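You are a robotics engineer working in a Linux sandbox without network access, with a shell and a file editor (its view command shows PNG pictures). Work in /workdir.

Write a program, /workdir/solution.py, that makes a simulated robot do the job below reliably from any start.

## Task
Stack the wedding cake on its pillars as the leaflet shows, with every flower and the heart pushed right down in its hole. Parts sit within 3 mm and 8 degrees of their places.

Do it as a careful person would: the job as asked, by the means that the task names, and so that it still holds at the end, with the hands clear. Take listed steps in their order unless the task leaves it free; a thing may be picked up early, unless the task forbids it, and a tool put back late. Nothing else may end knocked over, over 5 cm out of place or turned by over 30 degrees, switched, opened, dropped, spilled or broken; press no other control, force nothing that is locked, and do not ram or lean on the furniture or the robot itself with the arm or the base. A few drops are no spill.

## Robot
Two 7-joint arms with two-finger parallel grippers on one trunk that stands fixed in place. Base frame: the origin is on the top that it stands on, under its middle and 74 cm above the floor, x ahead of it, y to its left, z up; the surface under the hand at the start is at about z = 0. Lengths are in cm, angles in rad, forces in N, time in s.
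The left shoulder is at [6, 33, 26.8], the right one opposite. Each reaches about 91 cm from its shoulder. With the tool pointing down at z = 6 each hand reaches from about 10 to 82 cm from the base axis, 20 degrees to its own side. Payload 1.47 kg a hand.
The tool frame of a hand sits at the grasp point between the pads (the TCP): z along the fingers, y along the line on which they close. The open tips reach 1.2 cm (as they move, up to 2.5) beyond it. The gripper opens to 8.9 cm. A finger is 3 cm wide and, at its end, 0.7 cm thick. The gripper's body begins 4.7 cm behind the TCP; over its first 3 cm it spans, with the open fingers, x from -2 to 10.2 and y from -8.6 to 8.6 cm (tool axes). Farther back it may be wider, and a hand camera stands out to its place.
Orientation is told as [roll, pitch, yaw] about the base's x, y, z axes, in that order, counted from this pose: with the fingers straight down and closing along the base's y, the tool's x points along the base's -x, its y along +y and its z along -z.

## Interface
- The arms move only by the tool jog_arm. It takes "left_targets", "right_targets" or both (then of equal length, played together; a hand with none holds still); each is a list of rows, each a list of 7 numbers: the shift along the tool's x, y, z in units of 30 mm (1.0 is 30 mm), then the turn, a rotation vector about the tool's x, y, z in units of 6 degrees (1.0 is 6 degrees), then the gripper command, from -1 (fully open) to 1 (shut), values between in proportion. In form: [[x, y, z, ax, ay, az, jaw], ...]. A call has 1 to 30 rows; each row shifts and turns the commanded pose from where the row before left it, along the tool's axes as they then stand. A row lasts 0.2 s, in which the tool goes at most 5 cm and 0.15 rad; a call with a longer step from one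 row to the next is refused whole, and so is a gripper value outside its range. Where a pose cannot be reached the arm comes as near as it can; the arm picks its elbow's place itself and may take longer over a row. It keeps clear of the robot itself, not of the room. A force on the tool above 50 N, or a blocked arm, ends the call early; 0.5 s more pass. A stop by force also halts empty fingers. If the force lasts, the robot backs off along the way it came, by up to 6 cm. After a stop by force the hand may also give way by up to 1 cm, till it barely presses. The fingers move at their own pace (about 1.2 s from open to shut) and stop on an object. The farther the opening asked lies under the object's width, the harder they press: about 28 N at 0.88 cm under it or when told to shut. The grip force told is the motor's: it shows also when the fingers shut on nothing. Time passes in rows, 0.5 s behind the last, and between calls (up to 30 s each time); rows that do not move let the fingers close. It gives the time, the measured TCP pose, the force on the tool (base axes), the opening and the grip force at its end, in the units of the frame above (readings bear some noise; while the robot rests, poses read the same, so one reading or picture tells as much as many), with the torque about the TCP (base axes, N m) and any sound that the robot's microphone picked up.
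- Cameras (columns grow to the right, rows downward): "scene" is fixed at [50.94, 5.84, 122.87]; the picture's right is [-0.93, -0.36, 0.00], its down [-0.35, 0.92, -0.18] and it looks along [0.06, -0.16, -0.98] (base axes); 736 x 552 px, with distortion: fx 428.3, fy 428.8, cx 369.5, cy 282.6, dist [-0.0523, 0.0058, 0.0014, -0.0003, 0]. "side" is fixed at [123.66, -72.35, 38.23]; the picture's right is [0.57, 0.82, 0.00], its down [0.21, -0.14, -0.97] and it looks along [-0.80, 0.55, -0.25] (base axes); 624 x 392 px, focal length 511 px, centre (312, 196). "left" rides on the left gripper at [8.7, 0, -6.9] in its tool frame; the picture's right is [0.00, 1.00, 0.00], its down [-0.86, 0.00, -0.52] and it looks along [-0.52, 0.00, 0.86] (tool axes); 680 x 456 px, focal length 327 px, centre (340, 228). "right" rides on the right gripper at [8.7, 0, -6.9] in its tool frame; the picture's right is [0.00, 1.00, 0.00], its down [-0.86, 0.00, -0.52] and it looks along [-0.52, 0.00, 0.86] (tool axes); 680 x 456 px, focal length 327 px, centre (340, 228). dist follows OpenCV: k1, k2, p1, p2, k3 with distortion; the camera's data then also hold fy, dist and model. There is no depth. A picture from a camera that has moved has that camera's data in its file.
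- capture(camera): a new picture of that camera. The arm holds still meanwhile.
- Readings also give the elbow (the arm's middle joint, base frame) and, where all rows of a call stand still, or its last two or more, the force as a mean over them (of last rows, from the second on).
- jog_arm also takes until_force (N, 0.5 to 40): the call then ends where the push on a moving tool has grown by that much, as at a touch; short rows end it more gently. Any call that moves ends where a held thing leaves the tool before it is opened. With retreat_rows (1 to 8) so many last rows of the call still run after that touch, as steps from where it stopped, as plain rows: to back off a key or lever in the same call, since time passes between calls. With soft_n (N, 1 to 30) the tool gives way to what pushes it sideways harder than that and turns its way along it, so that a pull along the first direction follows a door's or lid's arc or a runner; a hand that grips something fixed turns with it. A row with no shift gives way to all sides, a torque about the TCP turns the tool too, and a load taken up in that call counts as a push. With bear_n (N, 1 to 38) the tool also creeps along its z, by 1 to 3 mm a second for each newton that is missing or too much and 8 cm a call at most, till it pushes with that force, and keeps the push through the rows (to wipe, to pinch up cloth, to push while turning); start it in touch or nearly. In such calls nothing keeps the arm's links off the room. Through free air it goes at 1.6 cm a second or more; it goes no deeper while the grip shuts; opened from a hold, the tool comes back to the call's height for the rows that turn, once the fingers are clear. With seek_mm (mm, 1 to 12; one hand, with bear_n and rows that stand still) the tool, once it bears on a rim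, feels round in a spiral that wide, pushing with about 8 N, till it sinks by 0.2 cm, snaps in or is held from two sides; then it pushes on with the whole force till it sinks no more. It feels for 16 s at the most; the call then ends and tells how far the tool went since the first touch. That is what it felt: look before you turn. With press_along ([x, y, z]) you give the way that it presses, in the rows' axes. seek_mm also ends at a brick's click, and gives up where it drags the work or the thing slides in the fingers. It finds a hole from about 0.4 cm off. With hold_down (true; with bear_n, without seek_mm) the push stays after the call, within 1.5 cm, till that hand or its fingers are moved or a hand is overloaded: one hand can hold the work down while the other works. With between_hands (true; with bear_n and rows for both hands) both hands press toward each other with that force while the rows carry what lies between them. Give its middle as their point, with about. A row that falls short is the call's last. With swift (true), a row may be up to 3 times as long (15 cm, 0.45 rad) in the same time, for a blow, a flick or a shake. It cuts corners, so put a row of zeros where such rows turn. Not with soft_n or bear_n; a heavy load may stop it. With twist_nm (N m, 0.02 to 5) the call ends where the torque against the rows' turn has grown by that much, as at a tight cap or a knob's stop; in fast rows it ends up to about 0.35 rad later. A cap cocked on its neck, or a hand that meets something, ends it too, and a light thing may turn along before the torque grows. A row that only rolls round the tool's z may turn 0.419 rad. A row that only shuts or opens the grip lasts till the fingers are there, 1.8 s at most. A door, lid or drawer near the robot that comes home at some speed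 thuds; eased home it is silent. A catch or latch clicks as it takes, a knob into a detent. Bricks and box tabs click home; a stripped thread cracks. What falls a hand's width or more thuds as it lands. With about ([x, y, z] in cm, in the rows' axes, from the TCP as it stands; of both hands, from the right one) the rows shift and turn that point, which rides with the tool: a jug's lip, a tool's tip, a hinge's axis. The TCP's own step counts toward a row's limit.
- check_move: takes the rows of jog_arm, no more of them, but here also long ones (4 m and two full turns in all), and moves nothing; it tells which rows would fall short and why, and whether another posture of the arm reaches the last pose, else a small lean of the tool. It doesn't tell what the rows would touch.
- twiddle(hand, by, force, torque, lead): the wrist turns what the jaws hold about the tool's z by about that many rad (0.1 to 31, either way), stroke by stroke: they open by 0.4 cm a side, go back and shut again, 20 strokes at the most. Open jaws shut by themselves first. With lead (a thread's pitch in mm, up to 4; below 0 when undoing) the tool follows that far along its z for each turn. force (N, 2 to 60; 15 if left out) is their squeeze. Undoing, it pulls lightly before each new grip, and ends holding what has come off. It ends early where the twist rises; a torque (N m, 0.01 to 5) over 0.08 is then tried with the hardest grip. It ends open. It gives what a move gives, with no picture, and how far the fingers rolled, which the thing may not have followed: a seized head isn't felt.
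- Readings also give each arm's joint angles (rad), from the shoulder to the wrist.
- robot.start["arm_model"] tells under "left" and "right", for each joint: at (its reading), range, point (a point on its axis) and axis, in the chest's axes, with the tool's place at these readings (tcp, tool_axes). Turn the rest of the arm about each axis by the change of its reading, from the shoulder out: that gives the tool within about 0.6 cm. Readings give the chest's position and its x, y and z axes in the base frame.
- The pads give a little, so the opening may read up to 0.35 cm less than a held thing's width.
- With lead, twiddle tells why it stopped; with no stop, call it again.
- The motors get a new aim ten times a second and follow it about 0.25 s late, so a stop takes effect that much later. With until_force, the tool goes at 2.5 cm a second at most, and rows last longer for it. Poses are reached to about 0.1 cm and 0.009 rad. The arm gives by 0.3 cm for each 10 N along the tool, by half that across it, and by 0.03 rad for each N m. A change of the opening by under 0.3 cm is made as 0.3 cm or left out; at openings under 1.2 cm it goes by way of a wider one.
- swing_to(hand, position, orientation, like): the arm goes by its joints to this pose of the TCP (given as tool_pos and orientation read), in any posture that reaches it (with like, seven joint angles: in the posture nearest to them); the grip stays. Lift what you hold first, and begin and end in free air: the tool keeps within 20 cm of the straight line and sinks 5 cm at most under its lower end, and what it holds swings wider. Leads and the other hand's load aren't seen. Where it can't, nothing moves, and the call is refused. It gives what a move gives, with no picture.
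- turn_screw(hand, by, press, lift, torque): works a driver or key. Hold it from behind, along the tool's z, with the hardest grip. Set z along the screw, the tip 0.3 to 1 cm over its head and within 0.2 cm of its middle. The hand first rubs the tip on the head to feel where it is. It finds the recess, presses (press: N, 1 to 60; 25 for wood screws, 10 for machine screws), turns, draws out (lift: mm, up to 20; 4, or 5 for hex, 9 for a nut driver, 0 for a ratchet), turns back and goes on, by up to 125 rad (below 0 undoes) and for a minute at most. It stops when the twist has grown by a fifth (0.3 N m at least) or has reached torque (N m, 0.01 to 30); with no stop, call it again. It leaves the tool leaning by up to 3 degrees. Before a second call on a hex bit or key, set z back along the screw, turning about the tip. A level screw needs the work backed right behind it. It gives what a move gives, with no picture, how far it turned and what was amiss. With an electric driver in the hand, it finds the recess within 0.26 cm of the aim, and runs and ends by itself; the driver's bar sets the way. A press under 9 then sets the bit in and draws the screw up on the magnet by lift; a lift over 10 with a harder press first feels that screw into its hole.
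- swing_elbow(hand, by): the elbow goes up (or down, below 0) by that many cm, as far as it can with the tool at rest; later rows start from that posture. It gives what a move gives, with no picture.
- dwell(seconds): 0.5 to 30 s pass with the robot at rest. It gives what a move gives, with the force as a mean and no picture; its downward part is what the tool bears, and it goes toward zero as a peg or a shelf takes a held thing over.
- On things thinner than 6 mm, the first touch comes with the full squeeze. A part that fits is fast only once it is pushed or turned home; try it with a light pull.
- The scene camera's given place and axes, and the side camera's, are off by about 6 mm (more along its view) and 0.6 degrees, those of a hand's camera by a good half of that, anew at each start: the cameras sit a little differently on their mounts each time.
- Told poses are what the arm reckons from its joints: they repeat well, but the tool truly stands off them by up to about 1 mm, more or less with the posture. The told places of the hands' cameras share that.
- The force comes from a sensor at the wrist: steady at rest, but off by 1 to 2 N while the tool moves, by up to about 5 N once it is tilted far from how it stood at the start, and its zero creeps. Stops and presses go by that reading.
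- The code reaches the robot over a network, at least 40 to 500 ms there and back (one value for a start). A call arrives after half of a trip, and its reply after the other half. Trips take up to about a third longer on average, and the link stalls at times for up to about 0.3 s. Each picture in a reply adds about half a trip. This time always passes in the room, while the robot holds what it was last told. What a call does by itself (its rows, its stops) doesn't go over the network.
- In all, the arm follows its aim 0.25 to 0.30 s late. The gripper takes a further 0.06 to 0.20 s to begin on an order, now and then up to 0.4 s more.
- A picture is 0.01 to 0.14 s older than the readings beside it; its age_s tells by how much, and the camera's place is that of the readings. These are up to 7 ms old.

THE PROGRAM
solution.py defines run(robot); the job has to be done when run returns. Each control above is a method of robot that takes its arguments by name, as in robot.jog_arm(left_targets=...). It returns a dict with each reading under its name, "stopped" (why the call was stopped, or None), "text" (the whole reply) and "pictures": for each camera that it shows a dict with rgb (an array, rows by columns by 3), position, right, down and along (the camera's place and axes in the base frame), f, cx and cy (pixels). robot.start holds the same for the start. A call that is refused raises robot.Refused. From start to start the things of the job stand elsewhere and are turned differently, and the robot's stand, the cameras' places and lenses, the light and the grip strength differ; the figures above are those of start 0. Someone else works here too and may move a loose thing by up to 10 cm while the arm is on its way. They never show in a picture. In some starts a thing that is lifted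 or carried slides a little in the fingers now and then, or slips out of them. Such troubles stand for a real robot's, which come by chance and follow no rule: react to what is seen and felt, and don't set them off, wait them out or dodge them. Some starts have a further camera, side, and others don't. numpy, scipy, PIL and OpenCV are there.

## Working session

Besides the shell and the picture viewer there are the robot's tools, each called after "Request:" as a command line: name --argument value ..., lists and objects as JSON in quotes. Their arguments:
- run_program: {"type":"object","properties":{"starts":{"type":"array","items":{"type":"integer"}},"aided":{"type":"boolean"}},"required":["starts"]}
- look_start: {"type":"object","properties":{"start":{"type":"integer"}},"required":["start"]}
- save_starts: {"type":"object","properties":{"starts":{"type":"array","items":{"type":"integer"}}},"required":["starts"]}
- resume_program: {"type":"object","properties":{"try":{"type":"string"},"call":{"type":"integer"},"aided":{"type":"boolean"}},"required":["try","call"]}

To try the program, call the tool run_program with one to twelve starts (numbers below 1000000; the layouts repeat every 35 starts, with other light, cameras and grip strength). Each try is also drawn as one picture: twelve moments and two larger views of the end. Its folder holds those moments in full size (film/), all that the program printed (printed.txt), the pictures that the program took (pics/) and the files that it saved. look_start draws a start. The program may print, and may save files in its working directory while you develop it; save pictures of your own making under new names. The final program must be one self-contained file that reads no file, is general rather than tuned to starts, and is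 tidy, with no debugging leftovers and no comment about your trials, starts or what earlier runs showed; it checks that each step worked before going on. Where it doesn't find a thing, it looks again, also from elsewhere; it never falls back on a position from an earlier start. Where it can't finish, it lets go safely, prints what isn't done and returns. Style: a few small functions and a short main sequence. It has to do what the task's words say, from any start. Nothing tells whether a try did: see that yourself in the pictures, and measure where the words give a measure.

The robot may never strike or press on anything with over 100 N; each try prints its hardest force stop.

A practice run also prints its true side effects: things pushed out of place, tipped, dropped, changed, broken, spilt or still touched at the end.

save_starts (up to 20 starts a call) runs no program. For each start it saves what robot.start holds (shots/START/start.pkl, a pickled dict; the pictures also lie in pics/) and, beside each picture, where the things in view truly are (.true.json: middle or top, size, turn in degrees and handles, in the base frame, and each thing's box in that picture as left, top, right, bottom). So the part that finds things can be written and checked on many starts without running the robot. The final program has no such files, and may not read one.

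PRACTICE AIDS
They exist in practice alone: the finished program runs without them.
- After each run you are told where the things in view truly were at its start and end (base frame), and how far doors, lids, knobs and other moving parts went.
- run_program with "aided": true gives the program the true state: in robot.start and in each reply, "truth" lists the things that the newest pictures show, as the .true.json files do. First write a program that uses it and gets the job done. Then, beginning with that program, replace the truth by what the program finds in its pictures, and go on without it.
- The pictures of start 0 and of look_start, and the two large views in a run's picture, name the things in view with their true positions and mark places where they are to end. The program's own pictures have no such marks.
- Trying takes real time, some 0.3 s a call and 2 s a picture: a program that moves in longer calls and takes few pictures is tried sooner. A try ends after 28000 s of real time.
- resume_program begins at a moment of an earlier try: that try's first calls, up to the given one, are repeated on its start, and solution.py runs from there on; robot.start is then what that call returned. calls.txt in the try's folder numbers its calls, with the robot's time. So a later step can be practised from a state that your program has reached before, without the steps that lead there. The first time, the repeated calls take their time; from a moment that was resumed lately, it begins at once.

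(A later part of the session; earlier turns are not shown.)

View /workdir/tmp/m.png

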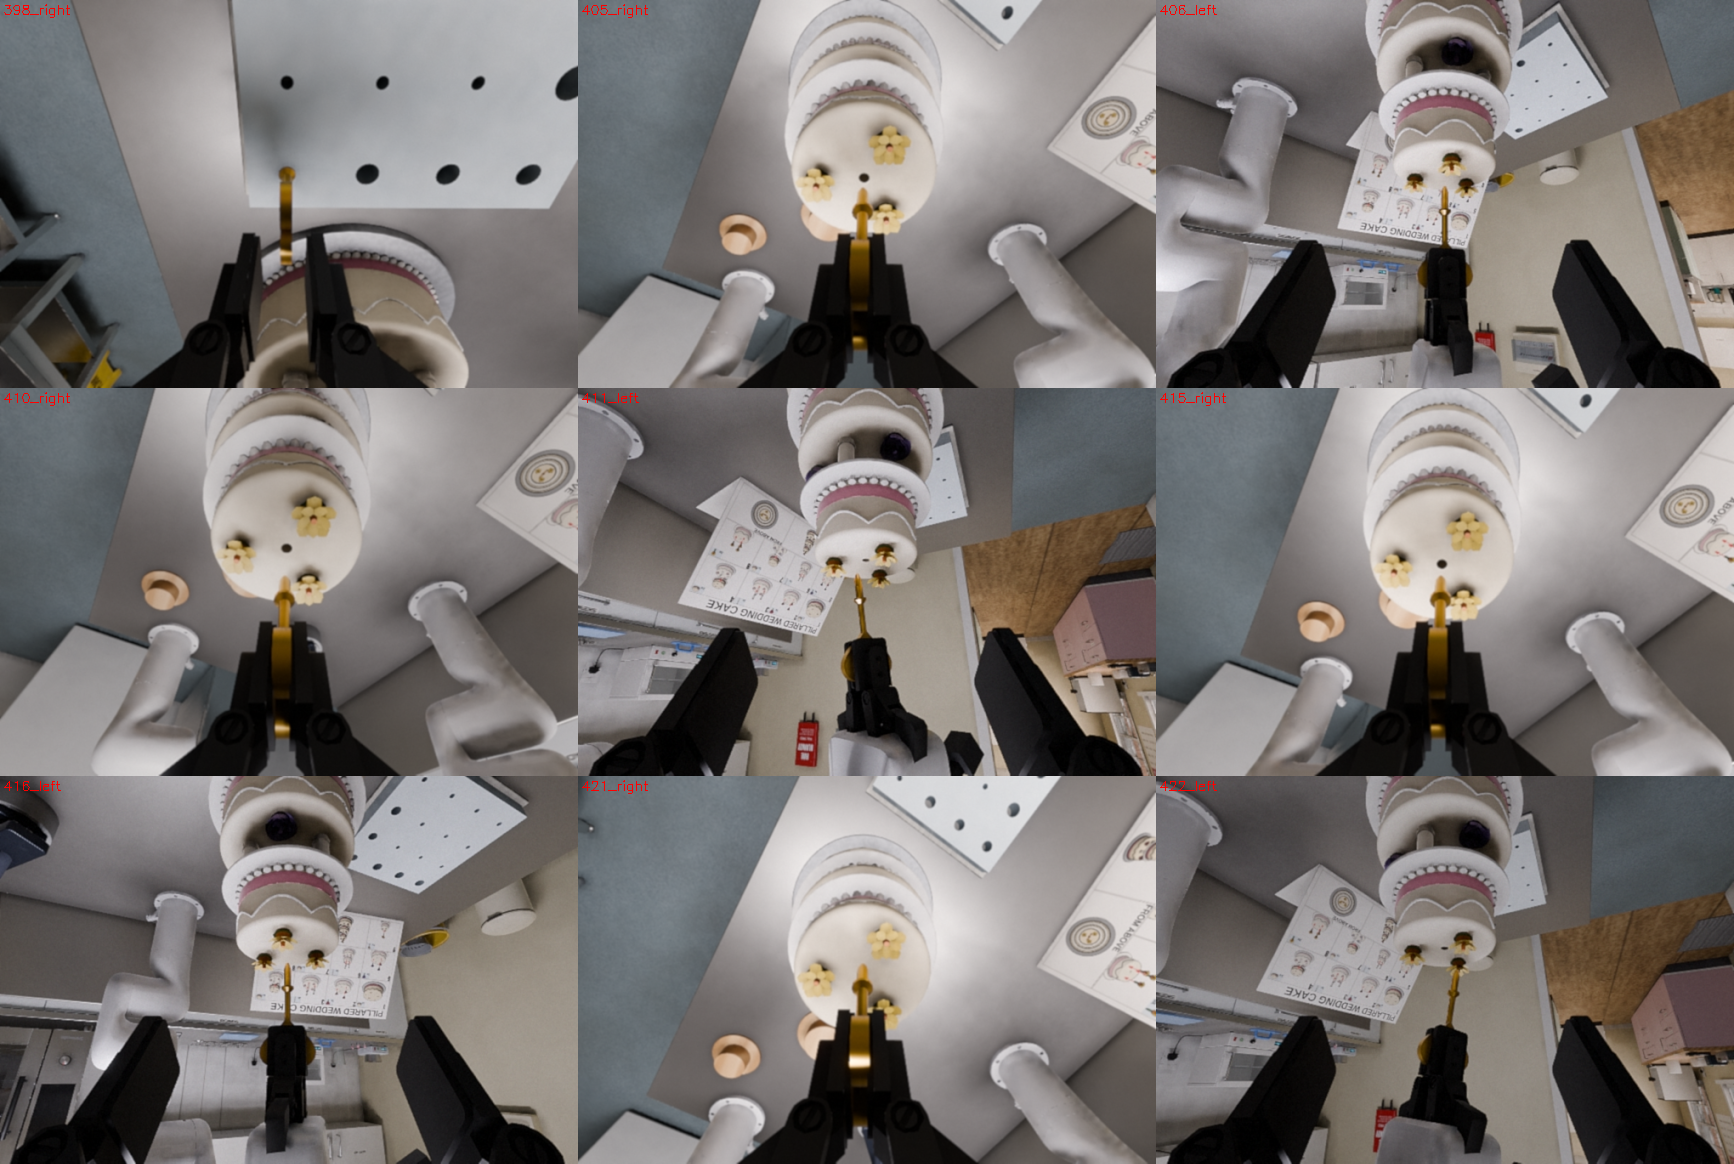

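```bash
cd /workdir && cat src/a_kit.py src/b_arm.py
```

```text
"""Builds the pillared wedding cake that the leaflet shows.

The right hand sets in each flower, each pillar and the heart while the left hand's camera watches from the side;
both hands carry the tiers by their plates. Lengths are in cm and angles in degrees, but for joint angles (q, in rad).
"""
from collections import namedtuple
from contextlib import suppress
from dataclasses import dataclass, field, replace
from functools import cache, cached_property
from itertools import combinations, islice, permutations, product

import cv2
import numpy as np
from scipy.ndimage import map_coordinates
from scipy.optimize import least_squares
from scipy.spatial import Delaunay, cKDTree
from scipy.spatial.transform import Rotation

X, Y, UP = np.eye(3)


class Trouble(Exception):
    """A step could not be done."""


class Slip(Trouble):
    """The held part has left the hand."""


class Refusal(Trouble):
    """The robot would not make a call."""


# ---------------------------------------------------------------- the kit

@dataclass(frozen=True)
class Kind:
    """A sort of part that goes into a hole, tip first."""
    name: str
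    colour: str
    length: float
    width: float    # where it is gripped
    head: float     # from its top to the middle of its head or cap
    bite: float     # how far the finger tips reach past that middle
    shank: float    # radius of its stem or shaft
    tip: float      # radius of the tapered end
    hole: float     # radius of its hole
    sink: float     # how deep it goes into a tier
    racked: float   # height of its tip in the rack


RED = Kind("large rose", "red", 4.7, 3.4, 0.85, 0.9, 0.33, 0.1, 0.35, 2.4, 1.2)
PURPLE = Kind("small rose", "purple", 4.3, 2.8, 0.65, 0.9, 0.33, 0.1, 0.35, 2.4, 1.2)
DAISY = Kind("daisy", "yellow", 4.0, 2.4, 0.45, 0.85, 0.33, 0.1, 0.35, 2.4, 1.2)
HEART = Kind("heart", "gold", 9.3, 0.65, 1.7, 1.5, 0.33, 0.1, 0.35, 2.4, 1.2)
LONG = Kind("long pillar", "white", 13.1, 2.25, 0.2, 2.7, 0.88, 0.45, 0.945, 7.45, 0.8)
SHORT = Kind("short pillar", "white", 11.5, 1.95, 0.2, 2.7, 0.72, 0.36, 0.78, 6.55, 0.8)
FLOWERS, PILLARS = (RED, PURPLE, DAISY), (LONG, SHORT)

RACK_TOP = 3.6
RACK_HALF = (11.8, 11.2)
RACK_SLOTS = [(kind, x, y) for y, row in ((8.4, (SHORT, LONG, LONG, LONG)), (2.8, (SHORT, RED, RED, RED)),
                                          (-2.8, (SHORT, PURPLE, PURPLE, PURPLE)), (-8.4, (HEART, DAISY, DAISY, DAISY)))
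              for x, kind in zip((9, 3, -3, -9), row)]
STAND_TOP = 4.0


def turn(axis, degrees):
    return Rotation.from_rotvec(np.multiply.outer(np.radians(degrees), axis)).as_matrix()


def heading(degrees):
    return turn(UP, degrees) @ X


def bearing(vector):
    return np.degrees(np.arctan2(vector[..., 1], vector[..., 0]))


def wrap(degrees, period=360):
    return (degrees + period / 2) % period - period / 2


def unit(vector):
    return vector / norm(vector)[..., None]


def norm(vector):
    return np.linalg.norm(vector, axis=-1)


def grid(*values):
    """Every combination of the values, as one array for each."""
    return [mesh.ravel().astype(float) for mesh in np.meshgrid(*values, indexing="ij")]


def ring(kind, radius, first):
    return [(kind, *radius * heading(first + 120 * k)[:2]) for k in range(3)]


def solid(at, low, high, radius=0.0, half=(0, 0), yaw=0.0):
    """An upright box with rounded corners; without `half` it is a cylinder."""
    return [at[0], at[1], low, high, radius, *half, np.radians(yaw)]


@dataclass(eq=False)
class Holder:
    """A tier or the rack: a thing with holes for parts in its top."""
    name: str
    slots: list         # kind, x, y in its own frame
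    height: float       # from its underside to its top
    radius: float = 0.0
    plate: float = 0.0  # radius of its plate
    base: np.ndarray = None
    yaw: float = 0.0
    front: float = 0.0  # the heart's direction in its own frame
    filled: set = field(default_factory=set)
    seated: bool = False    # seen to sit on its pillars

    def hole(self, slot):
        return self.base + turn(UP, self.yaw) @ [*self.slots[slot][1:], self.height]

    def slots_for(self, kind):
        return [slot for slot, (wanted, _, _) in enumerate(self.slots) if wanted is kind]

    def part(self, slot):
        """The part of this slot as it stands when it is right down."""
        kind = self.slots[slot][0]
        depth = kind.sink if self.plate else self.height - kind.racked
        return Part(kind, self.hole(slot) - depth * UP, -UP, heading(self.yaw + self.front + 90))

    def body(self):
        low = self.base[2]
        if self.plate:
            return [solid(self.base, low, low + self.height, self.radius), solid(self.base, low, low + 1, self.plate)]
        return [solid(self.base, 0, self.height, 0, RACK_HALF, self.yaw), solid(self.base, 0, 0.6, 0.7, RACK_HALF, self.yaw)]

    def solids(self):
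        return self.body() + [piece for slot in self.filled for piece in self.part(slot).solids()]


@dataclass(eq=False)
class Part:
    """A part's pose, in the base frame or, while it is held, in the tool's."""
    kind: Kind
    tip: np.ndarray
    axis: np.ndarray            # from its top to its tip
    face: np.ndarray = None     # across the heart's faces

    def along(self, from_top):
        return self.tip - np.multiply.outer(self.kind.length - np.asarray(from_top), self.axis)

    @property
    def head(self):
        return self.along(self.kind.head)

    def moved(self, shift, rotation):
        return Part(self.kind, shift + rotation @ self.tip, rotation @ self.axis, rotation @ self.face)

    def balls(self):
        kind = self.kind
        shank = self.along(np.linspace(2, kind.length - kind.shank, 6))
        return np.r_[np.c_[shank, np.full(6, kind.shank)], [[*self.head, 2.3 if kind is HEART else kind.width / 2]]]

    def solids(self):
        kind, top = self.kind, self.along(0)
        if abs(self.axis[2]) < 0.7:
            rise = max(kind.width / 2, 0.5)
            return [solid((top + self.tip) / 2, self.head[2] - rise, self.head[2] + rise,
                          2.4 if kind is HEART else rise, (kind.length / 2 - rise, 0), bearing(self.axis))]
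        low, high = sorted((top[2], self.tip[2]))
        if kind is HEART:
            return [solid(top, low, high, 0.6, (0, 1.9), bearing(self.face))]
        return [solid(top, low, high, kind.width / 2)]


def new_kit():
    rack = Holder("rack", RACK_SLOTS, RACK_TOP, filled=set(range(len(RACK_SLOTS))))
    tiers = [Holder("bottom tier", ring(RED, 7.47, -90) + ring(LONG, 5.98, 90), 8.7, 10.0, 12.5),
             Holder("middle tier", ring(PURPLE, 5.16, -90) + ring(SHORT, 4.27, 90), 6.9, 7.5, 9.3),
             Holder("top tier", ring(DAISY, 3.08, -90) + [(HEART, 0, 0)], 6.2, 5.0, 6.8)]
    return rack, tiers


# ---------------------------------------------------------------- arms

FULL_GAP = 8.87
TOOL_DOWN = np.diag([-1.0, 1.0, -1.0])
CAMERA_AT = np.array([8.7, 0.0, -6.9])
CAMERA_SLANT = 31.1
SLACK = 1.2                 # how much wider than a part the fingers open
APART = 3.5                 # the robot keeps its arms about this far from each other
EMPTIED = "left the tool"   # a stop that may also come after letting go


def tool(yaw, tilt=0.0):
    """Fingers down, camera looking toward `yaw`; a positive tilt leans the fingers that way too."""
    return turn(UP, yaw) @ turn(Y, -np.asarray(tilt)) @ TOOL_DOWN


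def tip_reach(gap):
    """How far the finger tips stand beyond the TCP."""
    return 5.5 * np.sqrt(1 - ((gap / 2 - 0.9) / 5.5) ** 2) - 3


def hand_balls(gap):
    """The hand as balls (x, y, z, radius) in the tool's frame."""
    tip, balls = tip_reach(gap), []
    for side in (-1, 1):
        for back, out, radius, span in ((0.2, 0.2, 0.2, 1.3), (0.2, 0.5, 0.2, 1.3), (1.1, 0.4, 0.4, 1.1), (2.2, 0.7, 0.7, 0.8),
                                        (3.4, 1.0, 0.9, 0.7), (4.8, 1.7, 1.2, 0.5), (6.4, 2.2, 1.4, 0.5), (8.4, 2.4, 1.7, 0.4)):
            balls += [(x, side * (gap / 2 + out), tip - back, radius) for x in (-span, 0, span)]
        balls += [(0, side, -6.7, 2), (0, side * 3.2, -6.7, 2), (0, side * 2, -11, 3.5), (-4, side, -10.3, 2.1),
                  (-4, side, -13, 2.1), (7.9, side * 0.8, -8.2, 1.3), (9.4, side * 0.8, -7.4, 1.3)]
    return np.array(balls + [(5, 0, -10.5, 1.2), (0, 0, -15, 4.2), (0, 0, -20, 4.8), (0, 0, -25, 5.2)])


def lowest(rotations, balls):
    """How far below the TCP the balls reach, for each rotation of the tool."""
    return (balls[:, 3] - rotations[..., 2, :] @ balls[:, :3].T).max(-1)


def clearance(centres, radii, solids):
    """The least distance between the balls of each pose and the solids."""
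    x, y, low, high, radius, half_x, half_y, yaw = np.array(solids, np.float32).T
    centres = centres.astype(np.float32)[..., None]
    dx, dy, z = centres[..., 0, :] - x, centres[..., 1, :] - y, centres[..., 2, :]
    u = np.abs(dx * np.cos(yaw) + dy * np.sin(yaw)) - half_x
    v = np.abs(dy * np.cos(yaw) - dx * np.sin(yaw)) - half_y
    side = np.hypot(u.clip(0), v.clip(0)) + np.maximum(u, v).clip(None, 0) - radius
    level = np.maximum(low - z, z - high)
    distance = np.hypot(side.clip(0), level.clip(0)) + np.maximum(side, level).clip(None, 0)
    return (distance.min(-1) - radii).min(-1)


def hand_room(positions, rotations, gap, solids):
    balls = hand_balls(gap)
    return clearance(positions[:, None] + balls[:, :3] @ rotations.swapaxes(1, 2), balls[:, 3], solids)


def rows_between(start, goal, jaw, step, count=None):
    """The rows of jog_arm for a straight move."""
    (p0, r0), (p1, r1) = start, goal
    spin = Rotation.from_matrix(r0.T @ r1).as_rotvec(degrees=True)
    count = count or int(max(norm(p1 - p0) / step, norm(spin) / (2 * step))) + 1
    frames = [r0 @ Rotation.from_rotvec(spin * k / count, degrees=True).as_matrix() for k in range(count)]
    return [[*map(float, frame.T @ (p1 - p0) / count / 3), *map(float, spin / count / 6), jaw] for frame in frames]


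class Chain:
    """An arm's kinematics, for many postures at once."""

    def __init__(self, start, name):
        model, axes = start["arm_model"][name], np.array(start["chest axes"])
        self.zero = np.array(model["at"])
        self.points = np.array(model["point"]) @ axes + start["chest position"]
        self.axes = unit(np.array(model["axis"]) @ axes)
        self.tcp = np.array(model["tcp"]) @ axes + start["chest position"]
        self.frame = Rotation.from_matrix((np.array(model["tool_axes"]) @ axes).T).as_matrix()
        self.low, self.high = np.array(model["range"]).T + np.array([[0.05], [-0.05]])
        self.high[0] = 1.7      # the shoulder stays off the table's back panel
        self.low[3] = 0.3       # the elbow stays a little bent
        self.low[6], self.high[6] = -2.7, 2.7

    def forward(self, q):
        """Tool positions and rotations, and the joints' points and axes."""
        rotation, shift, points, axes = np.tile(np.eye(3), (len(q), 1, 1)), np.zeros((len(q), 3)), [], []
        for point, axis, angle in zip(self.points, self.axes, (q - self.zero).T):
            points.append(rotation @ point + shift)
            axes.append(rotation @ axis)
            rotation = rotation @ turn(axis, np.degrees(angle))
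            shift = points[-1] - rotation @ point
        return rotation @ self.tcp + shift, rotation @ self.frame, np.stack(points, 1), np.stack(axes, 1)

    def inverse(self, position, rotation, q, steps=30, elbow_up=0.0):
        """Postures near q for these poses, and whether each gets there."""
        for step in range(steps + 1):
            at, frame, points, axes = self.forward(q)
            error = np.c_[(position - at) / 30, Rotation.from_matrix(rotation @ frame.swapaxes(1, 2)).as_rotvec()]
            if step == steps:
                return q, norm(error) < 0.004
            jacobian = np.concatenate([np.cross(axes, at[:, None] - points) / 30, axes], 2)
            undo = jacobian @ np.linalg.inv(jacobian.swapaxes(1, 2) @ jacobian + 5e-4 * np.eye(6))
            wish = -q * [0, 0, 1, 0, 0.1, 0, 0] * elbow_up * (step < steps - 8)
            change = wish + np.einsum("nij,nj->ni", undo, error - np.einsum("nij,ni->nj", jacobian, wish))
            q = np.clip(q + change / np.maximum(1, np.abs(change).max(1) / 0.4)[:, None], self.low, self.high)

    def postures(self, position, rotation, side):
        """The most natural posture for each pose, and its awkwardness (inf where there is none)."""
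        swivel = side * np.radians(bearing(position - 24 * rotation[:, :, 2] - self.points[0]))
        seeds = np.array([[[q1, 0.1, 0, 1.6, q5, 1.2, q7] for q1 in swivel]
                          for q5, q7 in ((0, 0), (0, 2), (0, -2), (1.5, 0), (-1.5, 0))])
        count = len(seeds)
        q, reached = self.inverse(np.tile(position, (count, 1)), np.tile(rotation, (count, 1, 1)), seeds.reshape(-1, 7), 36, 0.5)
        elbow = (np.abs(q[:, 3] - 1.75) - 1.05).clip(0) * (1 + 4 * (q[:, 3] > 2))
        cost = np.abs(q[:, 2]) + 0.2 * np.abs(q[:, 4]) + (np.abs(q[:, 6]) - 1.8).clip(0) + elbow
        cost = np.where(reached, cost, np.inf).reshape(count, -1)
        return q.reshape(count, -1, 7)[cost.argmin(0), np.arange(len(position))], cost.min(0)


class Arm:
    """One arm: its readings, its moves, and the choice of poses that keep clear of things."""

    def __init__(self, world, name):
        self.world, self.name = world, name
        self.side = 1 if name == "right" else -1
        self.chain = Chain(world.robot.start, name)
        self.shoulder = self.chain.points[0]
        self.pedestal = solid(self.shoulder, 0, self.shoulder[2] + 5 + APART, 6.2 + APART)
        self.asked = FULL_GAP
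        self.load = None
        self.failed_grasps = []

    def read(self, what):
        return np.array(self.world.state[f"{self.name}_{what}"])

    @property
    def pose(self):
        return self.read("tool_pos"), Rotation.from_euler("xyz", self.read("orientation")).as_matrix() @ TOOL_DOWN

    @property
    def gap(self):
        return float(self.read("finger_gap"))

    @property
    def jaw(self):
        return float(np.clip(1 - 2 * self.asked / FULL_GAP, -1, 1))

    def facing(self, point):
        """The tool's yaw that leaves the wrist in the middle of its range at this point."""
        return bearing(self.shoulder - point)

    def body(self, q):
        """Centres and radii of the balls of hand, load and links in each posture."""
        position, rotation, points, _ = self.chain.forward(q)
        balls = np.r_[hand_balls(self.gap), self.load.balls()] if self.load else hand_balls(self.gap)
        links = np.concatenate([np.linspace(points[:, 3], points[:, 4], 5, axis=1), points[:, 2:3]], 1)
        return (np.concatenate([position[:, None] + balls[:, :3] @ rotation.swapaxes(1, 2), links], 1),
                np.r_[balls[:, 3], np.full(6, 6.0)])

    def link_room(self, q, solids):
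        centres, radii = self.body(q)
        return clearance(centres[:, -6:], radii[-6:], solids)

    def solids(self, q=None):
        """The arm, as it stands or in a posture, as something for the other arm to keep clear of."""
        (centres,), radii = self.body((self.read("joint angles") if q is None else q)[None])
        balls = [*zip(centres[radii > 0.75], radii[radii > 0.75] + APART), ((centres[-1] + self.shoulder) / 2, 7 + APART)]
        return [solid(at, at[2] - radius, at[2] + radius, radius) for at, radius in balls]

    def obstacles(self, without=None):
        other = self.world.other(self)
        return self.world.solids(without) + other.solids() + [other.pedestal]

    def choose(self, positions, rotations, costs, back, gap, solids, least=0.1, wanted=1.2):
        """The best of these poses, each entered from `back` above it: its index and entry posture."""
        best, order = (np.inf,), np.argsort(costs)[:np.isfinite(costs).sum()]
        for batch in np.split(order, range(50, len(order), 100)):
            if not len(batch) or best[0] < costs[batch[0]] + 1:
                break
            room = np.min([hand_room(positions[batch] + up * UP, rotations[batch], gap, solids) for up in {0, back / 3, back}], 0)
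            batch, room = batch[room > least], room[room > least]
            if len(batch):
                q, awkward = self.chain.postures(positions[batch], rotations[batch], self.side)
                links = self.link_room(q, solids)
                q, reached = self.chain.inverse(positions[batch] + back * UP, rotations[batch], q, 10)
                cramped = 2 * (wanted - np.minimum(room, links)).clip(0)
                total = np.where(reached & (links > 0), costs[batch] + awkward + cramped, np.inf)
                best = min(best, (total.min(), batch[total.argmin()], q[total.argmin()]), key=lambda option: option[0])
        if np.isinf(best[0]):
            raise Trouble(f"the {self.name} hand has no room or reach there")
        return best[1:]

    def detours(self, start, goal):
        """Postures above and around the direct way."""
        seeds = np.repeat(np.linspace(start, goal, 3), 4, 0)
        position, rotation, _, _ = self.chain.forward(seeds)
        raised, _ = self.chain.inverse(position + np.outer(np.tile([5, 11, 19, 30], 3), UP), rotation, seeds, 12)
        high = [[q[0] + swivel, -0.5, 0, 1.7, 0, 1.5, q[6]] for q in (start, goal) for swivel in (0, -0.4)]
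        aside = [q + [swivel, -0.15, 0, 0, 0, 0, 0] for q in (start, goal) for swivel in (-0.25, 0.25)]
        return np.clip([*raised, *high, *aside], self.chain.low, self.chain.high)

    def route(self, goal, refused):
        """The shortest list of postures that leads to `goal` clear of everything and of those refused."""
        start, solids, shares = self.read("joint angles"), self.obstacles(), np.linspace(0, 1, 21)
        detours = [q for q in self.detours(start, goal) if all(norm(q - other) > 0.25 for other in refused)]
        nodes = np.array([start, goal, *detours])
        room = clearance(*self.body(nodes), solids)

        @cache
        def tightness(a, b):
            spare = clearance(*self.body(np.linspace(nodes[a], nodes[b], len(shares))), solids)
            leaving, arriving = room[a] + 8 * shares if a == 0 else 9, room[b] + 8 * (1 - shares) if b == 1 else 9
            wanted = np.minimum(2.5, np.minimum(leaving, arriving))
            return 4 * (wanted - spare).max().clip(0) if spare.min() > min(room[a], room[b], 0.8) - 0.2 else np.inf

        def length(path):
            return sum(0.5 + norm(nodes[a] - nodes[b]) for a, b in zip(path, path[1:]))

        best, free = (np.inf,), np.flatnonzero(room[2:] > 0.8) + 2
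        for path in sorted(((0, *via, 1) for count in (0, 1, 2) for via in permutations(free, count)), key=length):
            if length(path) + tightness(*path[:2]) + tightness(*path[-2:]) * (len(path) > 2) < best[0]:
                best = min(best, (length(path) + sum(tightness(*leg) for leg in zip(path, path[1:])), path))
        if np.isinf(best[0]):
            raise Trouble(f"the {self.name} hand finds no clear way")
        return nodes[list(best[1][1:])]

    def move(self, control, **arguments):
        """Makes one moving call; tells why it stopped, if it did."""
        stopped = self.world.call(control, **arguments)["stopped"] or ""
        if self.load and self.gap < max(self.asked, 0) + 0.2:
            part, self.load = self.load.moved(*self.pose), None
            raise Slip(f"a {part.kind.name} slipped out of the hand")
        return stopped

    def creep(self, q):
        """Follows the tool's path to a posture near by in guarded steps; tells whether it got there."""
        positions, rotations, _, _ = self.chain.forward(np.linspace(self.read("joint angles"), q, 4)[1:])
        log("CREEP", positions[-1].round(), say=True)
        return not any(self.jog(*pose, until_force=8) or norm(self.pose[0] - pose[0]) > 1 for pose in zip(positions, rotations))

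    def swing(self, q, pose=None, splits=2):
        """Goes to a posture by the joints, in parts if the robot refuses the whole; tells whether it got there."""
        position, rotation = pose or [value[0] for value in self.chain.forward(q[None])[:2]]
        angles = Rotation.from_matrix(rotation @ TOOL_DOWN).as_euler("xyz").tolist()
        for _ in range(2):
            try:
                stopped = self.move("swing_to", hand=self.name, position=position.tolist(), orientation=angles, like=q.tolist())
            except Refusal:
                halfway = (q + self.read("joint angles")) / 2
                return self.swing(halfway, None, splits - 1) and self.swing(q, pose, splits - 1) if splits else self.creep(q)
            if EMPTIED not in stopped:
                break
        if stopped and norm(self.pose[0] - position) > 1:
            raise Trouble(f"the {self.name} arm was stopped on its way")
        return True

    def travel(self, position, rotation, q):
        """Goes to a pose round whatever is in the way."""
        refused = []
        while norm(self.pose[0] - position) > 0.3 or norm(q - self.read("joint angles")) > 0.1:
            *vias, goal = self.route(q, refused)
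            blocked = next((via for via in vias if not self.swing(via)), None)
            if blocked is None and self.swing(goal, (position, rotation)):
                return
            refused.append(goal if blocked is None else blocked)
            if len(refused) > 2:
                raise Trouble(f"the {self.name} arm cannot swing there")

    def jog(self, position, rotation=None, step=2.5, **guard):
        """Moves straight; tells whether it met something."""
        for _ in range(4):
            rows = rows_between(self.pose, (position, self.pose[1] if rotation is None else rotation), self.jaw, step)
            stopped = self.move("jog_arm", **{f"{self.name}_targets": rows[:30]}, **guard)
            if EMPTIED not in stopped and (stopped or len(rows) <= 30):
                break
        return bool(stopped)

    def rise(self, by):
        self.jog(self.pose[0] + by * UP)

    def fingers(self, gap):
        if abs(gap - self.asked) > 0.15:
            self.asked = gap
            while EMPTIED in self.move("jog_arm", **{f"{self.name}_targets": [[0.0] * 6 + [self.jaw]]}):
                pass

    def let_go(self, rise):
        self.load = None
        self.fingers(self.gap + SLACK)
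        self.rise(rise)

    def aim_camera(self, at, distance, yaw, pitch):
        """Brings the hand's camera to look at a point, as nearly as it can from the way asked."""
        off_yaw, off_pitch, farther = grid(range(-90, 91, 15), (0, -12, 12, 25), (0, 6, 14))
        rotations = tool(yaw + off_yaw, 90 - pitch - off_pitch - CAMERA_SLANT)
        sights = rotations @ turn(Y, -CAMERA_SLANT) @ UP
        positions = at - rotations @ CAMERA_AT - sights * (distance + farther)[:, None]
        solids = self.obstacles()
        hidden = clearance(at - sights[:, None] * np.arange(4, distance, 1.5)[:, None], 0.5, solids) < 0
        costs = np.abs(off_yaw) / 30 + np.abs(off_pitch) / 15 + farther / 8 + 2 * hidden
        best, q = self.choose(positions, rotations, costs, 0, self.gap, solids, 2, 3.5)
        self.travel(positions[best], rotations[best], q)

    def look(self, at, distance, twist=0, pitch=85):
        self.aim_camera(at, distance, self.facing(at) + twist, pitch)
        return self.world.capture(self.name)

    def park(self):
        """Goes up and out to its own side."""
        at, rotation = self.shoulder + [34, -self.side * 3, 12], tool(180)
        self.travel(at, rotation, self.chain.postures(at[None], rotation[None], self.side)[0][0])
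```

```bash
cd /workdir && cat src/d_world.py src/f_tiers.py src/g_run.py; cat dev/offline.py; cat runs/028_start946990/pics/406_left.json
```

```text
# ---------------------------------------------------------------- the table and what stands on it

TABLE = solid((0, 0), -9, -1, 200)
BACK_PANEL = solid((-36, -36), 0, 70, 0, (6.5, 90), 45)
TABLE_EDGE = solid((70, 70), 0, 1, 0, (52, 150), 45)
POLE = [solid((0, 0), 0, 7.5, 5.2), solid((-3, 0), 7, 10, 0, (10, 2.8)),
        *(solid((1.5 - z / 4, 0), z - 5, z + 5, 3) for z in range(15, 70, 10))]
LOOKOUTS = {"right": [(56, -20), (48, -5), (62, -34), (36, -18)], "left": [(29, 14), (42, 2), (26, 28), (22, 4)]}


class World:
    """The robot, and what is known of the things before it."""

    def __init__(self, robot):
        self.robot, self.state = robot, dict(robot.start)
        self.left, self.right = Arm(self, "left"), Arm(self, "right")
        self.mounts = {camera: np.zeros(6) for camera in ("left", "right")}
        self.rack, self.tiers = new_kit()
        columns = [solid(arm.shoulder, 0, arm.shoulder[2] + 5, 5.5) for arm in (self.left, self.right)]
        self.fixed = [TABLE, BACK_PANEL, *POLE, *columns]
        self.loose = []

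    def call(self, control, **arguments):
        try:
            reply = getattr(self.robot, control)(**arguments)
        except self.robot.Refused as refusal:
            raise Refusal(f"{control} was refused ({refusal})") from refusal
        self.state.update(reply)
        return reply

    def capture(self, camera):
        return View(camera, self.call("capture", camera=camera)["pictures"][camera], self.mounts[camera])

    def other(self, arm):
        return self.left if arm is self.right else self.right

    @property
    def holders(self):
        return [holder for holder in (self.rack, *self.tiers) if holder.base is not None]

    def missing(self, kind):
        """How many parts of a kind are in no hole."""
        placed = sum(holder.slots[slot][0] is kind for holder in self.holders for slot in holder.filled)
        return max(len(self.rack.slots_for(kind)) - placed, 0)

    def known(self):
        """The heads and the holes that may be taken for a loose part: middles and radii."""
        return [(holder.part(slot).head, 2.3 if kind is HEART else 1) if slot in holder.filled else (holder.hole(slot), kind.hole)
                for holder in self.holders for slot, (kind, _, _) in enumerate(holder.slots)]

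    def solids(self, without=None):
        return self.fixed + [piece for thing in self.holders + self.loose if thing is not without for piece in thing.solids()]


def look_down(arm, x, y, height=52):
    return arm.look(np.array([x, y, 0.0]), height, pitch=90)


def locate_holders(world):
    """Finds the rack and the tiers from high up; gives the views."""
    bottom, middle, top = world.tiers
    views, levels = [], {world.rack: 0, bottom: 0, middle: STAND_TOP, top: STAND_TOP}
    for right, left in zip(LOOKOUTS["right"], LOOKOUTS["left"]):
        views += [look_down(world.right, *right), look_down(world.left, *left)]
        missing = [holder for holder in levels if not locate(holder, views, levels[holder])]
        if not missing:
            return views
    raise Trouble(f"the {missing[0].name} is not in sight")


def map_leaflet(world):
    """Finds the slanted leaflet by its print, and notes it as something to keep clear of."""
    views, points = [], np.zeros((0, 3))
    for count, (ahead, aside) in enumerate(((48, -12), (41, -4), (33, 3), (50, 0), (42, -18), (30, -8))):
        views.append(look_down(world.right, *world.right.shoulder[:2] + (ahead, aside), 58))
        points = np.concatenate([points] + [textured_points(view, views[-1]) for view in views[:-1]])
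        points = points[(points[:, 2] > 5) & (clearance(points[:, None], 3, world.solids()) > 0)]
        if count >= 2 and len(points) >= 40:
            break
    if len(points) < 10:
        raise Trouble("the leaflet is not in sight")
    flat = np.c_[points[:, :2], np.ones(len(points))]
    fit = least_squares(lambda plane: flat @ plane - points[:, 2], np.linalg.lstsq(flat, points[:, 2])[0], loss="cauchy")
    points, slope, back = points[np.abs(fit.fun) < 2.5], norm(fit.x[:2]), unit(np.array([*fit.x[:2], 0]))
    along = np.cross(UP, back)
    ends, top = np.array([(points @ along).min(), (points @ along).max()]), points[:, 2].max() + 2.5
    for height in np.arange(0, top, 3):
        middle = ends.mean() * along + ((height - fit.x[2]) / slope + 5) * back
        world.fixed.append(solid(middle, 0, min(height + 3, top), 1, (4.5, np.ptp(ends) / 2 + 2.5), bearing(back)))
    log("leaflet", len(views), len(points), "slope", slope.round(2), "width", np.ptp(ends).round(1), "top", top.round(1), bearing(back).round(), record=dict(points=points))


def survey(world):
    """Finds the things of the job, and from close views of them how the hand cameras sit."""
    rack, (bottom, middle, top) = world.rack, world.tiers
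    views = locate_holders(world)
    world.fixed += [solid(tier.base, 0, STAND_TOP, 0.8 * tier.radius) for tier in (middle, top)]
    map_leaflet(world)
    for arm, sights in ((world.left, ((bottom, 0), (middle, 60), (middle, -60), (top, 0))),
                        (world.right, ((bottom, -70), (bottom, 70), (rack, 0)))):
        views += [arm.look(holder.base + holder.height * UP, 30 if holder is rack else 23, twist) for holder, twist in sights]
    for _ in range(2):
        refine([rack, *world.tiers], views, [world.mounts["left"], world.mounts["right"]])
    rack.filled -= occupancy(rack, views[-1:])[1]
    top.front = 60 * round((rack.yaw - top.yaw) / 60)
    log("survey", [(*h.base[:2].round(2), round(h.yaw, 1)) for h in world.holders], set(range(16)) - rack.filled, record=dump(world))


def remeasure(world, holder, arm, twist=0):
    """Looks at a holder from above, and from elsewhere if need be; takes its pose anew and gives its occupancy."""
    if not arm.load:
        arm.fingers(FULL_GAP)
    views = []
    for distance, aside in ((24, 0), (30, 70), (42, -70)):
        views.append(arm.look(holder.base + holder.height * UP, distance + 6 * (holder is world.rack), twist + aside))
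        taken, empty = occupancy(holder, views)
        if not empty and len(taken) >= len(holder.slots) - 1:
            return taken, empty
        if locate(holder, views, holder.base[2], holder.base):
            refine([holder], views)
            return occupancy(holder, views)
    raise Trouble(f"the {holder.name} is not in sight")


# ---------------------------------------------------------------- tiers

CRADLE_GAP = 5.0
HAND_RISE = 9           # how far above the plate the hands begin and end
SQUEEZE = -0.5          # how far inside its rim the fingers aim while they carry it
WIDE, WIDER = 0.5, 0.9  # how far outside its rim their tips come down and go up
OVERPASS = 4.7          # how far above the pillars a tier is carried, so that the fingers under it clear them

Hold = namedtuple("Hold", "cost side offset rotation hook postures")


def cradle(plate, tilt, lean):
    """The pose of a hand at the +x side of a plate with its slanted fingers under the rim, and how far they hook under."""
    rotation, balls = turn(X, lean) @ tool(180 * (tilt > 0), tilt), hand_balls(CRADLE_GAP)
    rest = tip_reach(CRADLE_GAP) - 1.7 - abs(lean) / 50
    edges = np.array([[-1.55 * np.sign(tilt), side * CRADLE_GAP / 2, rest] for side in (-1, 1)]) @ rotation.T
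    edges += np.outer((edges[:, 2].mean() - edges[:, 2]) / rotation[2, 2], rotation[:, 2])
    chord = edges[1] - edges[0]
    outward = unit(np.cross(chord, UP)) * np.sign(chord[1])
    position, square = outward * np.sqrt(plate ** 2 - chord @ chord / 4) - edges.mean(0), turn(UP, -bearing(outward))
    centres = position + balls[:, :3] @ rotation.T
    return square @ position, square @ rotation, (plate + balls[:, 3] - norm(centres[:, :2]))[centres[:, 2] < 0].max()


def hand_poses(hold, station, out, rise=0):
    """The poses of one or many holds, with the tier at a station (x, y, z, turn) and the fingers `out` from its rim."""
    spin, outward = turn(UP, station[3]), np.asarray(out + hold.hook * (out > 0))[..., None] * heading(hold.side)
    return station[:3] + rise * UP + (hold.offset + outward) @ spin.T, spin @ hold.rotation


def carry_path(start, goal, spin):
    """The stations of a tier on its way up, across and down."""
    high = max(start[2], goal[2]) + OVERPASS
    corners = np.array([[*start, 0], [*start[:2], high, 0], [*goal[:2], high, spin], [*goal, spin]])
    legs = [np.linspace(a, b, count, endpoint=False) for a, b, count in zip(corners, corners[1:], (5, 12, 1))]
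    return np.concatenate([*legs, corners[3:]])


def cradles(tier, first_side):
    """The ways in which a hand may cradle a tier from this side of it, as one hold of arrays."""
    options = []
    for tilt, lean in product((-14, -20, -26, 16, 20, 25), (-12, 0, 12)):
        (offset, rotation, hook), cost = cradle(tier.plate, tilt, lean), abs(lean) / 30 + abs(abs(tilt) - 22) / 20
        options += [(cost, side, turn(UP, side) @ offset, turn(UP, side) @ rotation, hook, 0)
                    for side in first_side + np.arange(0, 145, 5.0)]
    return Hold(*map(np.array, zip(*options)))


def follow(arm, hold, path):
    """For many holds: the postures from above the tier to above its goal, their awkwardness, and whether all are reached."""
    q, awkward = arm.chain.postures(*hand_poses(hold, path[0], WIDE), arm.side)
    entry, able = arm.chain.inverse(*hand_poses(hold, path[0], WIDE, HAND_RISE), q, 10)
    postures = [entry, q]
    for step in [(station, 0) for station in path] + [(path[-1], WIDER, HAND_RISE * share) for share in (0, 0.5, 1)]:
        q, reached = arm.chain.inverse(*hand_poses(hold, *step), q, 5)
        able &= reached & (np.abs(q - postures[-1]).max(1) < 0.7)
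        postures.append(q)
    return np.stack(postures, 1), awkward, able


def holds(world, arm, tier, path):
    """The holds by which this hand can carry a tier along a path."""
    every, solids = cradles(tier, 170 if arm is world.right else -10), world.solids(without=tier) + [world.other(arm).pedestal]
    room = np.min([hand_room(*hand_poses(every, path[k], out), CRADLE_GAP, solids)
                   for k, out in ((0, 0), (0, 0.7 * WIDE), (1, 0), (-1, 0), (-1, WIDER))], 0)
    if room.max() <= 0.2:
        return []
    roomy, room = Hold(*(column[room > 0.2] for column in every)), room[room > 0.2]
    passing = np.min([hand_room(*hand_poses(roomy, station, 0), CRADLE_GAP, solids) for station in path[2:-1]], 0)
    postures, awkward, able = follow(arm, roomy, path)
    links = np.min([arm.link_room(q, solids) for q in postures.swapaxes(0, 1)], 0)
    able &= (passing > 0.5) & (links > 1)
    strain = np.max([postures[..., 3] - 2.9, 0.9 - postures[..., 3], np.abs(postures[..., 4]) - 2.8], (0, 2)).clip(0)
    costs = np.where(able, roomy.cost + 1.5 * (2 - room).clip(0) + (6 - links).clip(0) + awkward / 2 + 6 * strain, np.inf)
    return [Hold(*row) for row in zip(*roomy._replace(cost=costs, postures=postures)) if np.isfinite(row[0])]


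def plan_carry(world, tier, goal, yaw):
    """Paths for a tier, each with two holds that lie about opposite each other and keep the arms apart; the best first."""
    plans, given, least = [], [], wrap(yaw - tier.yaw, 120)
    for spin in (least, least - 120 * np.sign(least)):
        path = carry_path(tier.base, goal, spin)
        for left, right in product(holds(world, world.left, tier, path), holds(world, world.right, tier, path)):
            if (askew := abs(right.side - left.side - 180)) <= 15:
                plans.append((left.cost + right.cost + askew / 10 + abs(spin) / 60, path, left, right))
    for _, path, left, right in sorted(plans, key=lambda plan: plan[0]):
        postures = np.stack([left.postures[::4], right.postures[::4]], 1)
        if all(np.abs(postures - other).max() > 0.25 for other in given) and \
                all(clearance(*world.right.body(q[None]), world.left.solids(other)) > 0 for other, q in postures):
            given.append(postures)
            yield path, {world.left: left, world.right: right}


class Cradle:
    """Both hands, moved as one about the middle of a tier."""

    def __init__(self, world, grips):
        self.world, self.grips = world, grips
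        self.aims = {arm: arm.pose for arm in grips}

    def rows(self, stations, out, step):
        """Both hands' rows through the stations, and the poses where they end."""
        rows, poses = {arm: [] for arm in self.grips}, self.aims
        for station in stations:
            goals = {arm: hand_poses(hold, station, out) for arm, hold in self.grips.items()}
            count = max(len(rows_between(poses[arm], goals[arm], arm.jaw, step)) for arm in rows)
            for arm in rows:
                rows[arm] += rows_between(poses[arm], goals[arm], arm.jaw, step, count)
            poses = goals
        return {f"{arm.name}_targets": rows[arm] for arm in rows}, poses

    def in_reach(self, path):
        rows, _ = self.rows([*path, path[-1] + [0, 0, HAND_RISE, 0]], WIDE, 30)
        text = self.world.call("check_move", **rows)["text"]
        log("  check", text[:300], say="fall short" in text)
        return "fall short" not in text

    def move(self, stations, out, step=1.5, **guard):
        """Goes through the stations; tells whether it was stopped."""
        rows, self.aims = self.rows(stations, out, step)
        for first in range(0, len(rows["left_targets"]), 30):
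            if self.world.call("jog_arm", **{hand: rows[hand][first:first + 30] for hand in rows}, **guard)["stopped"]:
                log("  cradle stopped", self.world.state["stopped"][:60], [(arm.pose[0] - self.aims[arm][0]).round(2) for arm in self.grips], say=True)
                self.aims = {arm: arm.pose for arm in self.grips}
                log("  ", [arm.read("contact_force") for arm in self.grips])
                return True
        return False

    def retrace(self, path):
        """Goes back along a path, from wherever the hands are on it to above its beginning."""
        left = self.world.left
        reached = np.argmin([norm(hand_poses(self.grips[left], station, 0)[0] - left.pose[0]) for station in path])
        self.move(path[reached:0:-1], SQUEEZE)

    def weight(self):
        self.world.call("dwell", seconds=0.5)
        log("  forces", [arm.read("contact_force") for arm in self.grips])
        return -sum(arm.read("contact_force")[2] for arm in self.grips)

    def release(self, station):
        """Draws the fingers outward at the height that they have, then goes up."""
        left = self.world.left
        self.move([np.array([*station[:2], left.pose[0][2] - self.grips[left].offset[2], station[3]])], WIDER, 0.3)
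        self.move([station + [0, 0, HAND_RISE, 0]], WIDER + 0.5)


def reach_for(world, tier, below, skip):
    """Brings both hands over the rim of a tier, by the best plan after those skipped; gives its path and the hands."""
    goal = np.array([*below.base[:2], below.part(len(below.slots) - 1).along(0)[2]])
    for arm in (world.left, world.right):
        arm.fingers(CRADLE_GAP)
    for path, grips in islice(plan_carry(world, tier, goal, below.yaw), skip, 6):
        for order in (1, -1):
            with suppress(Trouble):
                for arm, hold in list(grips.items())[::order]:
                    arm.travel(*hand_poses(hold, path[0], WIDE, HAND_RISE), hold.postures[0])
                hands = Cradle(world, grips)
                log("carry", tier.name, tier.base.round(2), "spin", path[-1, 3].round(), [(h.side, h.cost.round(1), np.degrees(np.arcsin(h.rotation[2, :2])).round().tolist(), h.hook.round(2), a.link_room(h.postures, world.solids(tier)).min().round(1)) for a, h in grips.items()])
                if hands.in_reach(path):
                    return path, hands
                break
            log("  other order", say=True)
            clear_hands(world)
    raise Trouble(f"there is no way to hold the {tier.name}")


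def carry(hands, path):
    """Takes a tier along its path and tells whether it did; it ends where it was if the hands get no hold or are stopped."""
    carried = False
    if not hands.move(path[:1], WIDE, until_force=4):
        empty = hands.weight()
        hands.move(path[:1], SQUEEZE, 0.3)
        hands.move([path[0] + [0, 0, 1.5, 0]], SQUEEZE, 0.4)
        carried = hands.weight() > empty + 0.7 and not hands.move(path[1:-1], SQUEEZE)
        if not carried:
            hands.retrace(path)
        hands.move([path[-1 if carried else 0] - [0, 0, 0.2, 0]], SQUEEZE, 0.3)
    hands.release(path[-1 if carried else 0])
    return carried


def holes_show(world, tier):
    """Whether the hands' cameras see the bare tier where it was found."""
    views = [world.capture("left"), world.capture("right")]
    seen = [any(view.shows(tier.hole(slot)) and view.darkness(tier.hole(slot), kind.hole, 0.4)[1].max() > 0.25 for view in views)
            for slot, (kind, _, _) in enumerate(tier.slots)]
    return np.mean(seen) >= 0.5


def stack(world, tier, below):
    """Moves a tier from its stand onto the pillars of the one below, and sets it anew till it is seen to sit there."""
    for attempt in range(4):
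        path, hands = reach_for(world, tier, below, attempt // 2)
        moved = (attempt > 0 or holes_show(world, tier)) and carry(hands, path)
        if moved:
            tier.base, tier.yaw = path[-1, :3], tier.yaw + path[-1, 3]
        world.right.park()
        remeasure(world, tier, world.left)
        tier.seated = norm(tier.base - path[-1, :3]) < 0.3 and abs(wrap(tier.yaw - below.yaw, 120)) < 3.5
        log("  placed", moved, (tier.base - path[-1, :3]).round(2), round(wrap(tier.yaw - below.yaw, 120), 1), say=not tier.seated)
        if tier.seated:
            return
        if tier.base[2] == STAND_TOP:
            remeasure(world, below, world.right)
    raise Trouble(f"the {tier.name} cannot be set on its pillars")



# ---------------------------------------------------------------- the job

def report(world, trouble):
    print(f"Stopped: {trouble}.")
    for tier in world.tiers:
        lacking = [kind.name for slot, (kind, _, _) in enumerate(tier.slots) if slot not in tier.filled]
        if tier is not world.tiers[0] and not tier.seated:
            print(f"Not done: the {tier.name} is not on its pillars.")
        if lacking:
            print(f"Not done: the {tier.name} lacks {', '.join(lacking)}.")


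def clear_hands(world):
    """Puts down what is held, at a free place or else straight below, and takes both hands away."""
    with suppress(Trouble):
        if world.right.load:
            lay_down(world, world.right)
    with suppress(Trouble):
        if world.right.load:
            world.right.jog(world.right.pose[0] * [1, 1, 0], step=1, until_force=3)
            world.right.let_go(ENTRY)
    for arm in (world.right, world.left):
        with suppress(Trouble):
            arm.park()


def run(robot):
    world = World(robot)
    bottom, middle, top = world.tiers
    try:
        survey(world)
        decorate(world, bottom)
        stack(world, middle, bottom)
        decorate(world, middle)
        stack(world, top, middle)
        decorate(world, top)
    except Exception as trouble:    # whatever it is, the hands must end clear
        log("TROUBLE", __import__("traceback").format_exc()[-900:], record=dump(world))
        report(world, trouble)
    clear_hands(world)
    log("end", say=True, record=dump(world))

import sys,time;sys.path.insert(0,'/workdir')
exec(open('/workdir/solution.py').read())
import geo,glob,os,pickle
def V(f,mount=None):
    return View(f.split('_')[-1][:-4],geo.loadpic(f),np.zeros(6) if mount is None else mount)
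sys.path.insert(0,'/workdir/dev')
from show import pics
from montage import montage
def recs(run): return pickle.load(open(f'/workdir/runs/{run}'+'/records.pkl','rb'))
@cache
def mounts(run): return next(r[2]['mounts'] for r in recs(run) if isinstance(r[2],dict) and 'mounts' in r[2])
def PV(run,n):
    f=pics(run)[n-1];v=V(f);v.mount=mounts(run)[v.camera];return v
KINDS={k.name:k for k in (RED,PURPLE,DAISY,HEART,LONG,SHORT)}
def mkpart(d): return Part(KINDS[d['kind']],d['tip'],d['axis'],d['face'])
def draw(v,parts,half=60,k=3,at=None):
    c=v.pixel(parts[0].tip*.7+.3*parts[0].head if at is None else at);M=np.array([[k,0,k*(half-c[0])],[0,k,k*(half-c[1])]])
    im=cv2.warpAffine(np.ascontiguousarray(v.picture['rgb'][...,::-1]),M,(2*half*k,2*half*k),flags=cv2.INTER_CUBIC)
    for p,col in zip(parts,((0,0,255),(255,128,0),(0,255,255))):
        K=p.kind;side=unit(np.cross(p.axis,p.tip-v.frame[0]))
        for s in(-1,1):
            up=np.r_[0,np.linspace(2.2*K.shank,K.length-K.head,10)];r=np.r_[K.tip,[K.shank]*9,K.width/2]
            for u in v.pixel(p.tip-up[:,None]*p.axis+s*r[:,None]*side): cv2.circle(im,tuple(np.round(M@[*u,1]).astype(int)),1,col,-1)
    return im
def hovers(run,kinds=None,half=None,k=None):
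    ims=[];lab=[]
    for n,w,r in recs(run):
        if w[0]!='hover' or (kinds and w[1] not in kinds): continue
        views=[PV(run,n-1),PV(run,n)];P,R=r['pose'];p=mkpart(r['load']).moved(P,R);t=time.time();f=refit(p,views,1.0)
        print(run,n,w[1],((f.tip-p.tip)@R).round(2),((f.head-p.head)@R).round(2),[outline_score(v,p.kind,f.tip[None],f.axis[None])[0].round(2) for v in views],round(time.time()-t,2))
        for v in views: ims.append(draw(v,[f,p],*((half,k) if half else (45,3) if p.kind.shank<.5 else (68,2))));lab.append(f'{run} p{n}')
    return ims,lab
class _R:
    class Refused(Exception): pass
def restore(run,key='RETRY',nth=0):
    r=[r[2] for r in recs(run) if r[1][0]==key][nth];rob=_R();rob.start=r['state'];w=World(rob)
    for h,(b,y,f,fl) in zip((w.rack,*w.tiers),r['holders']): h.base,h.yaw,h.front,h.filled=b,y,f,set(fl)
    w.fixed=r['fixed'];w.left.asked,w.right.asked=r['asked'];w.right.load=r['load'] and mkpart(r['load']);w.loose=[mkpart(p) for p in r['loose']];return w
def nearest(arm,q,solids):
    (c,),rad=arm.body(np.array(q)[None]);d=np.array([[clearance(c[None,i:i+1],rad[i],[s])[0] for s in solids] for i in range(len(c))]);i,j=np.unravel_index(d.argmin(),d.shape)
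    p,R=[v[0] for v in arm.chain.forward(np.array(q)[None])[:2]]
    return round(float(d.min()),2),((c[i]-p)@R).round(1).tolist(),np.round(solids[j][:5],1).tolist()
{"position": [46.66, 18.69, 44.53], "right": [1.0, 0.0021, 0.0003], "down": [0.0005, -0.3745, 0.9272], "along": [0.002, -0.9272, -0.3745], "f": 327.3, "cx": 340.0, "cy": 228.0, "age_s": 0.043}
```

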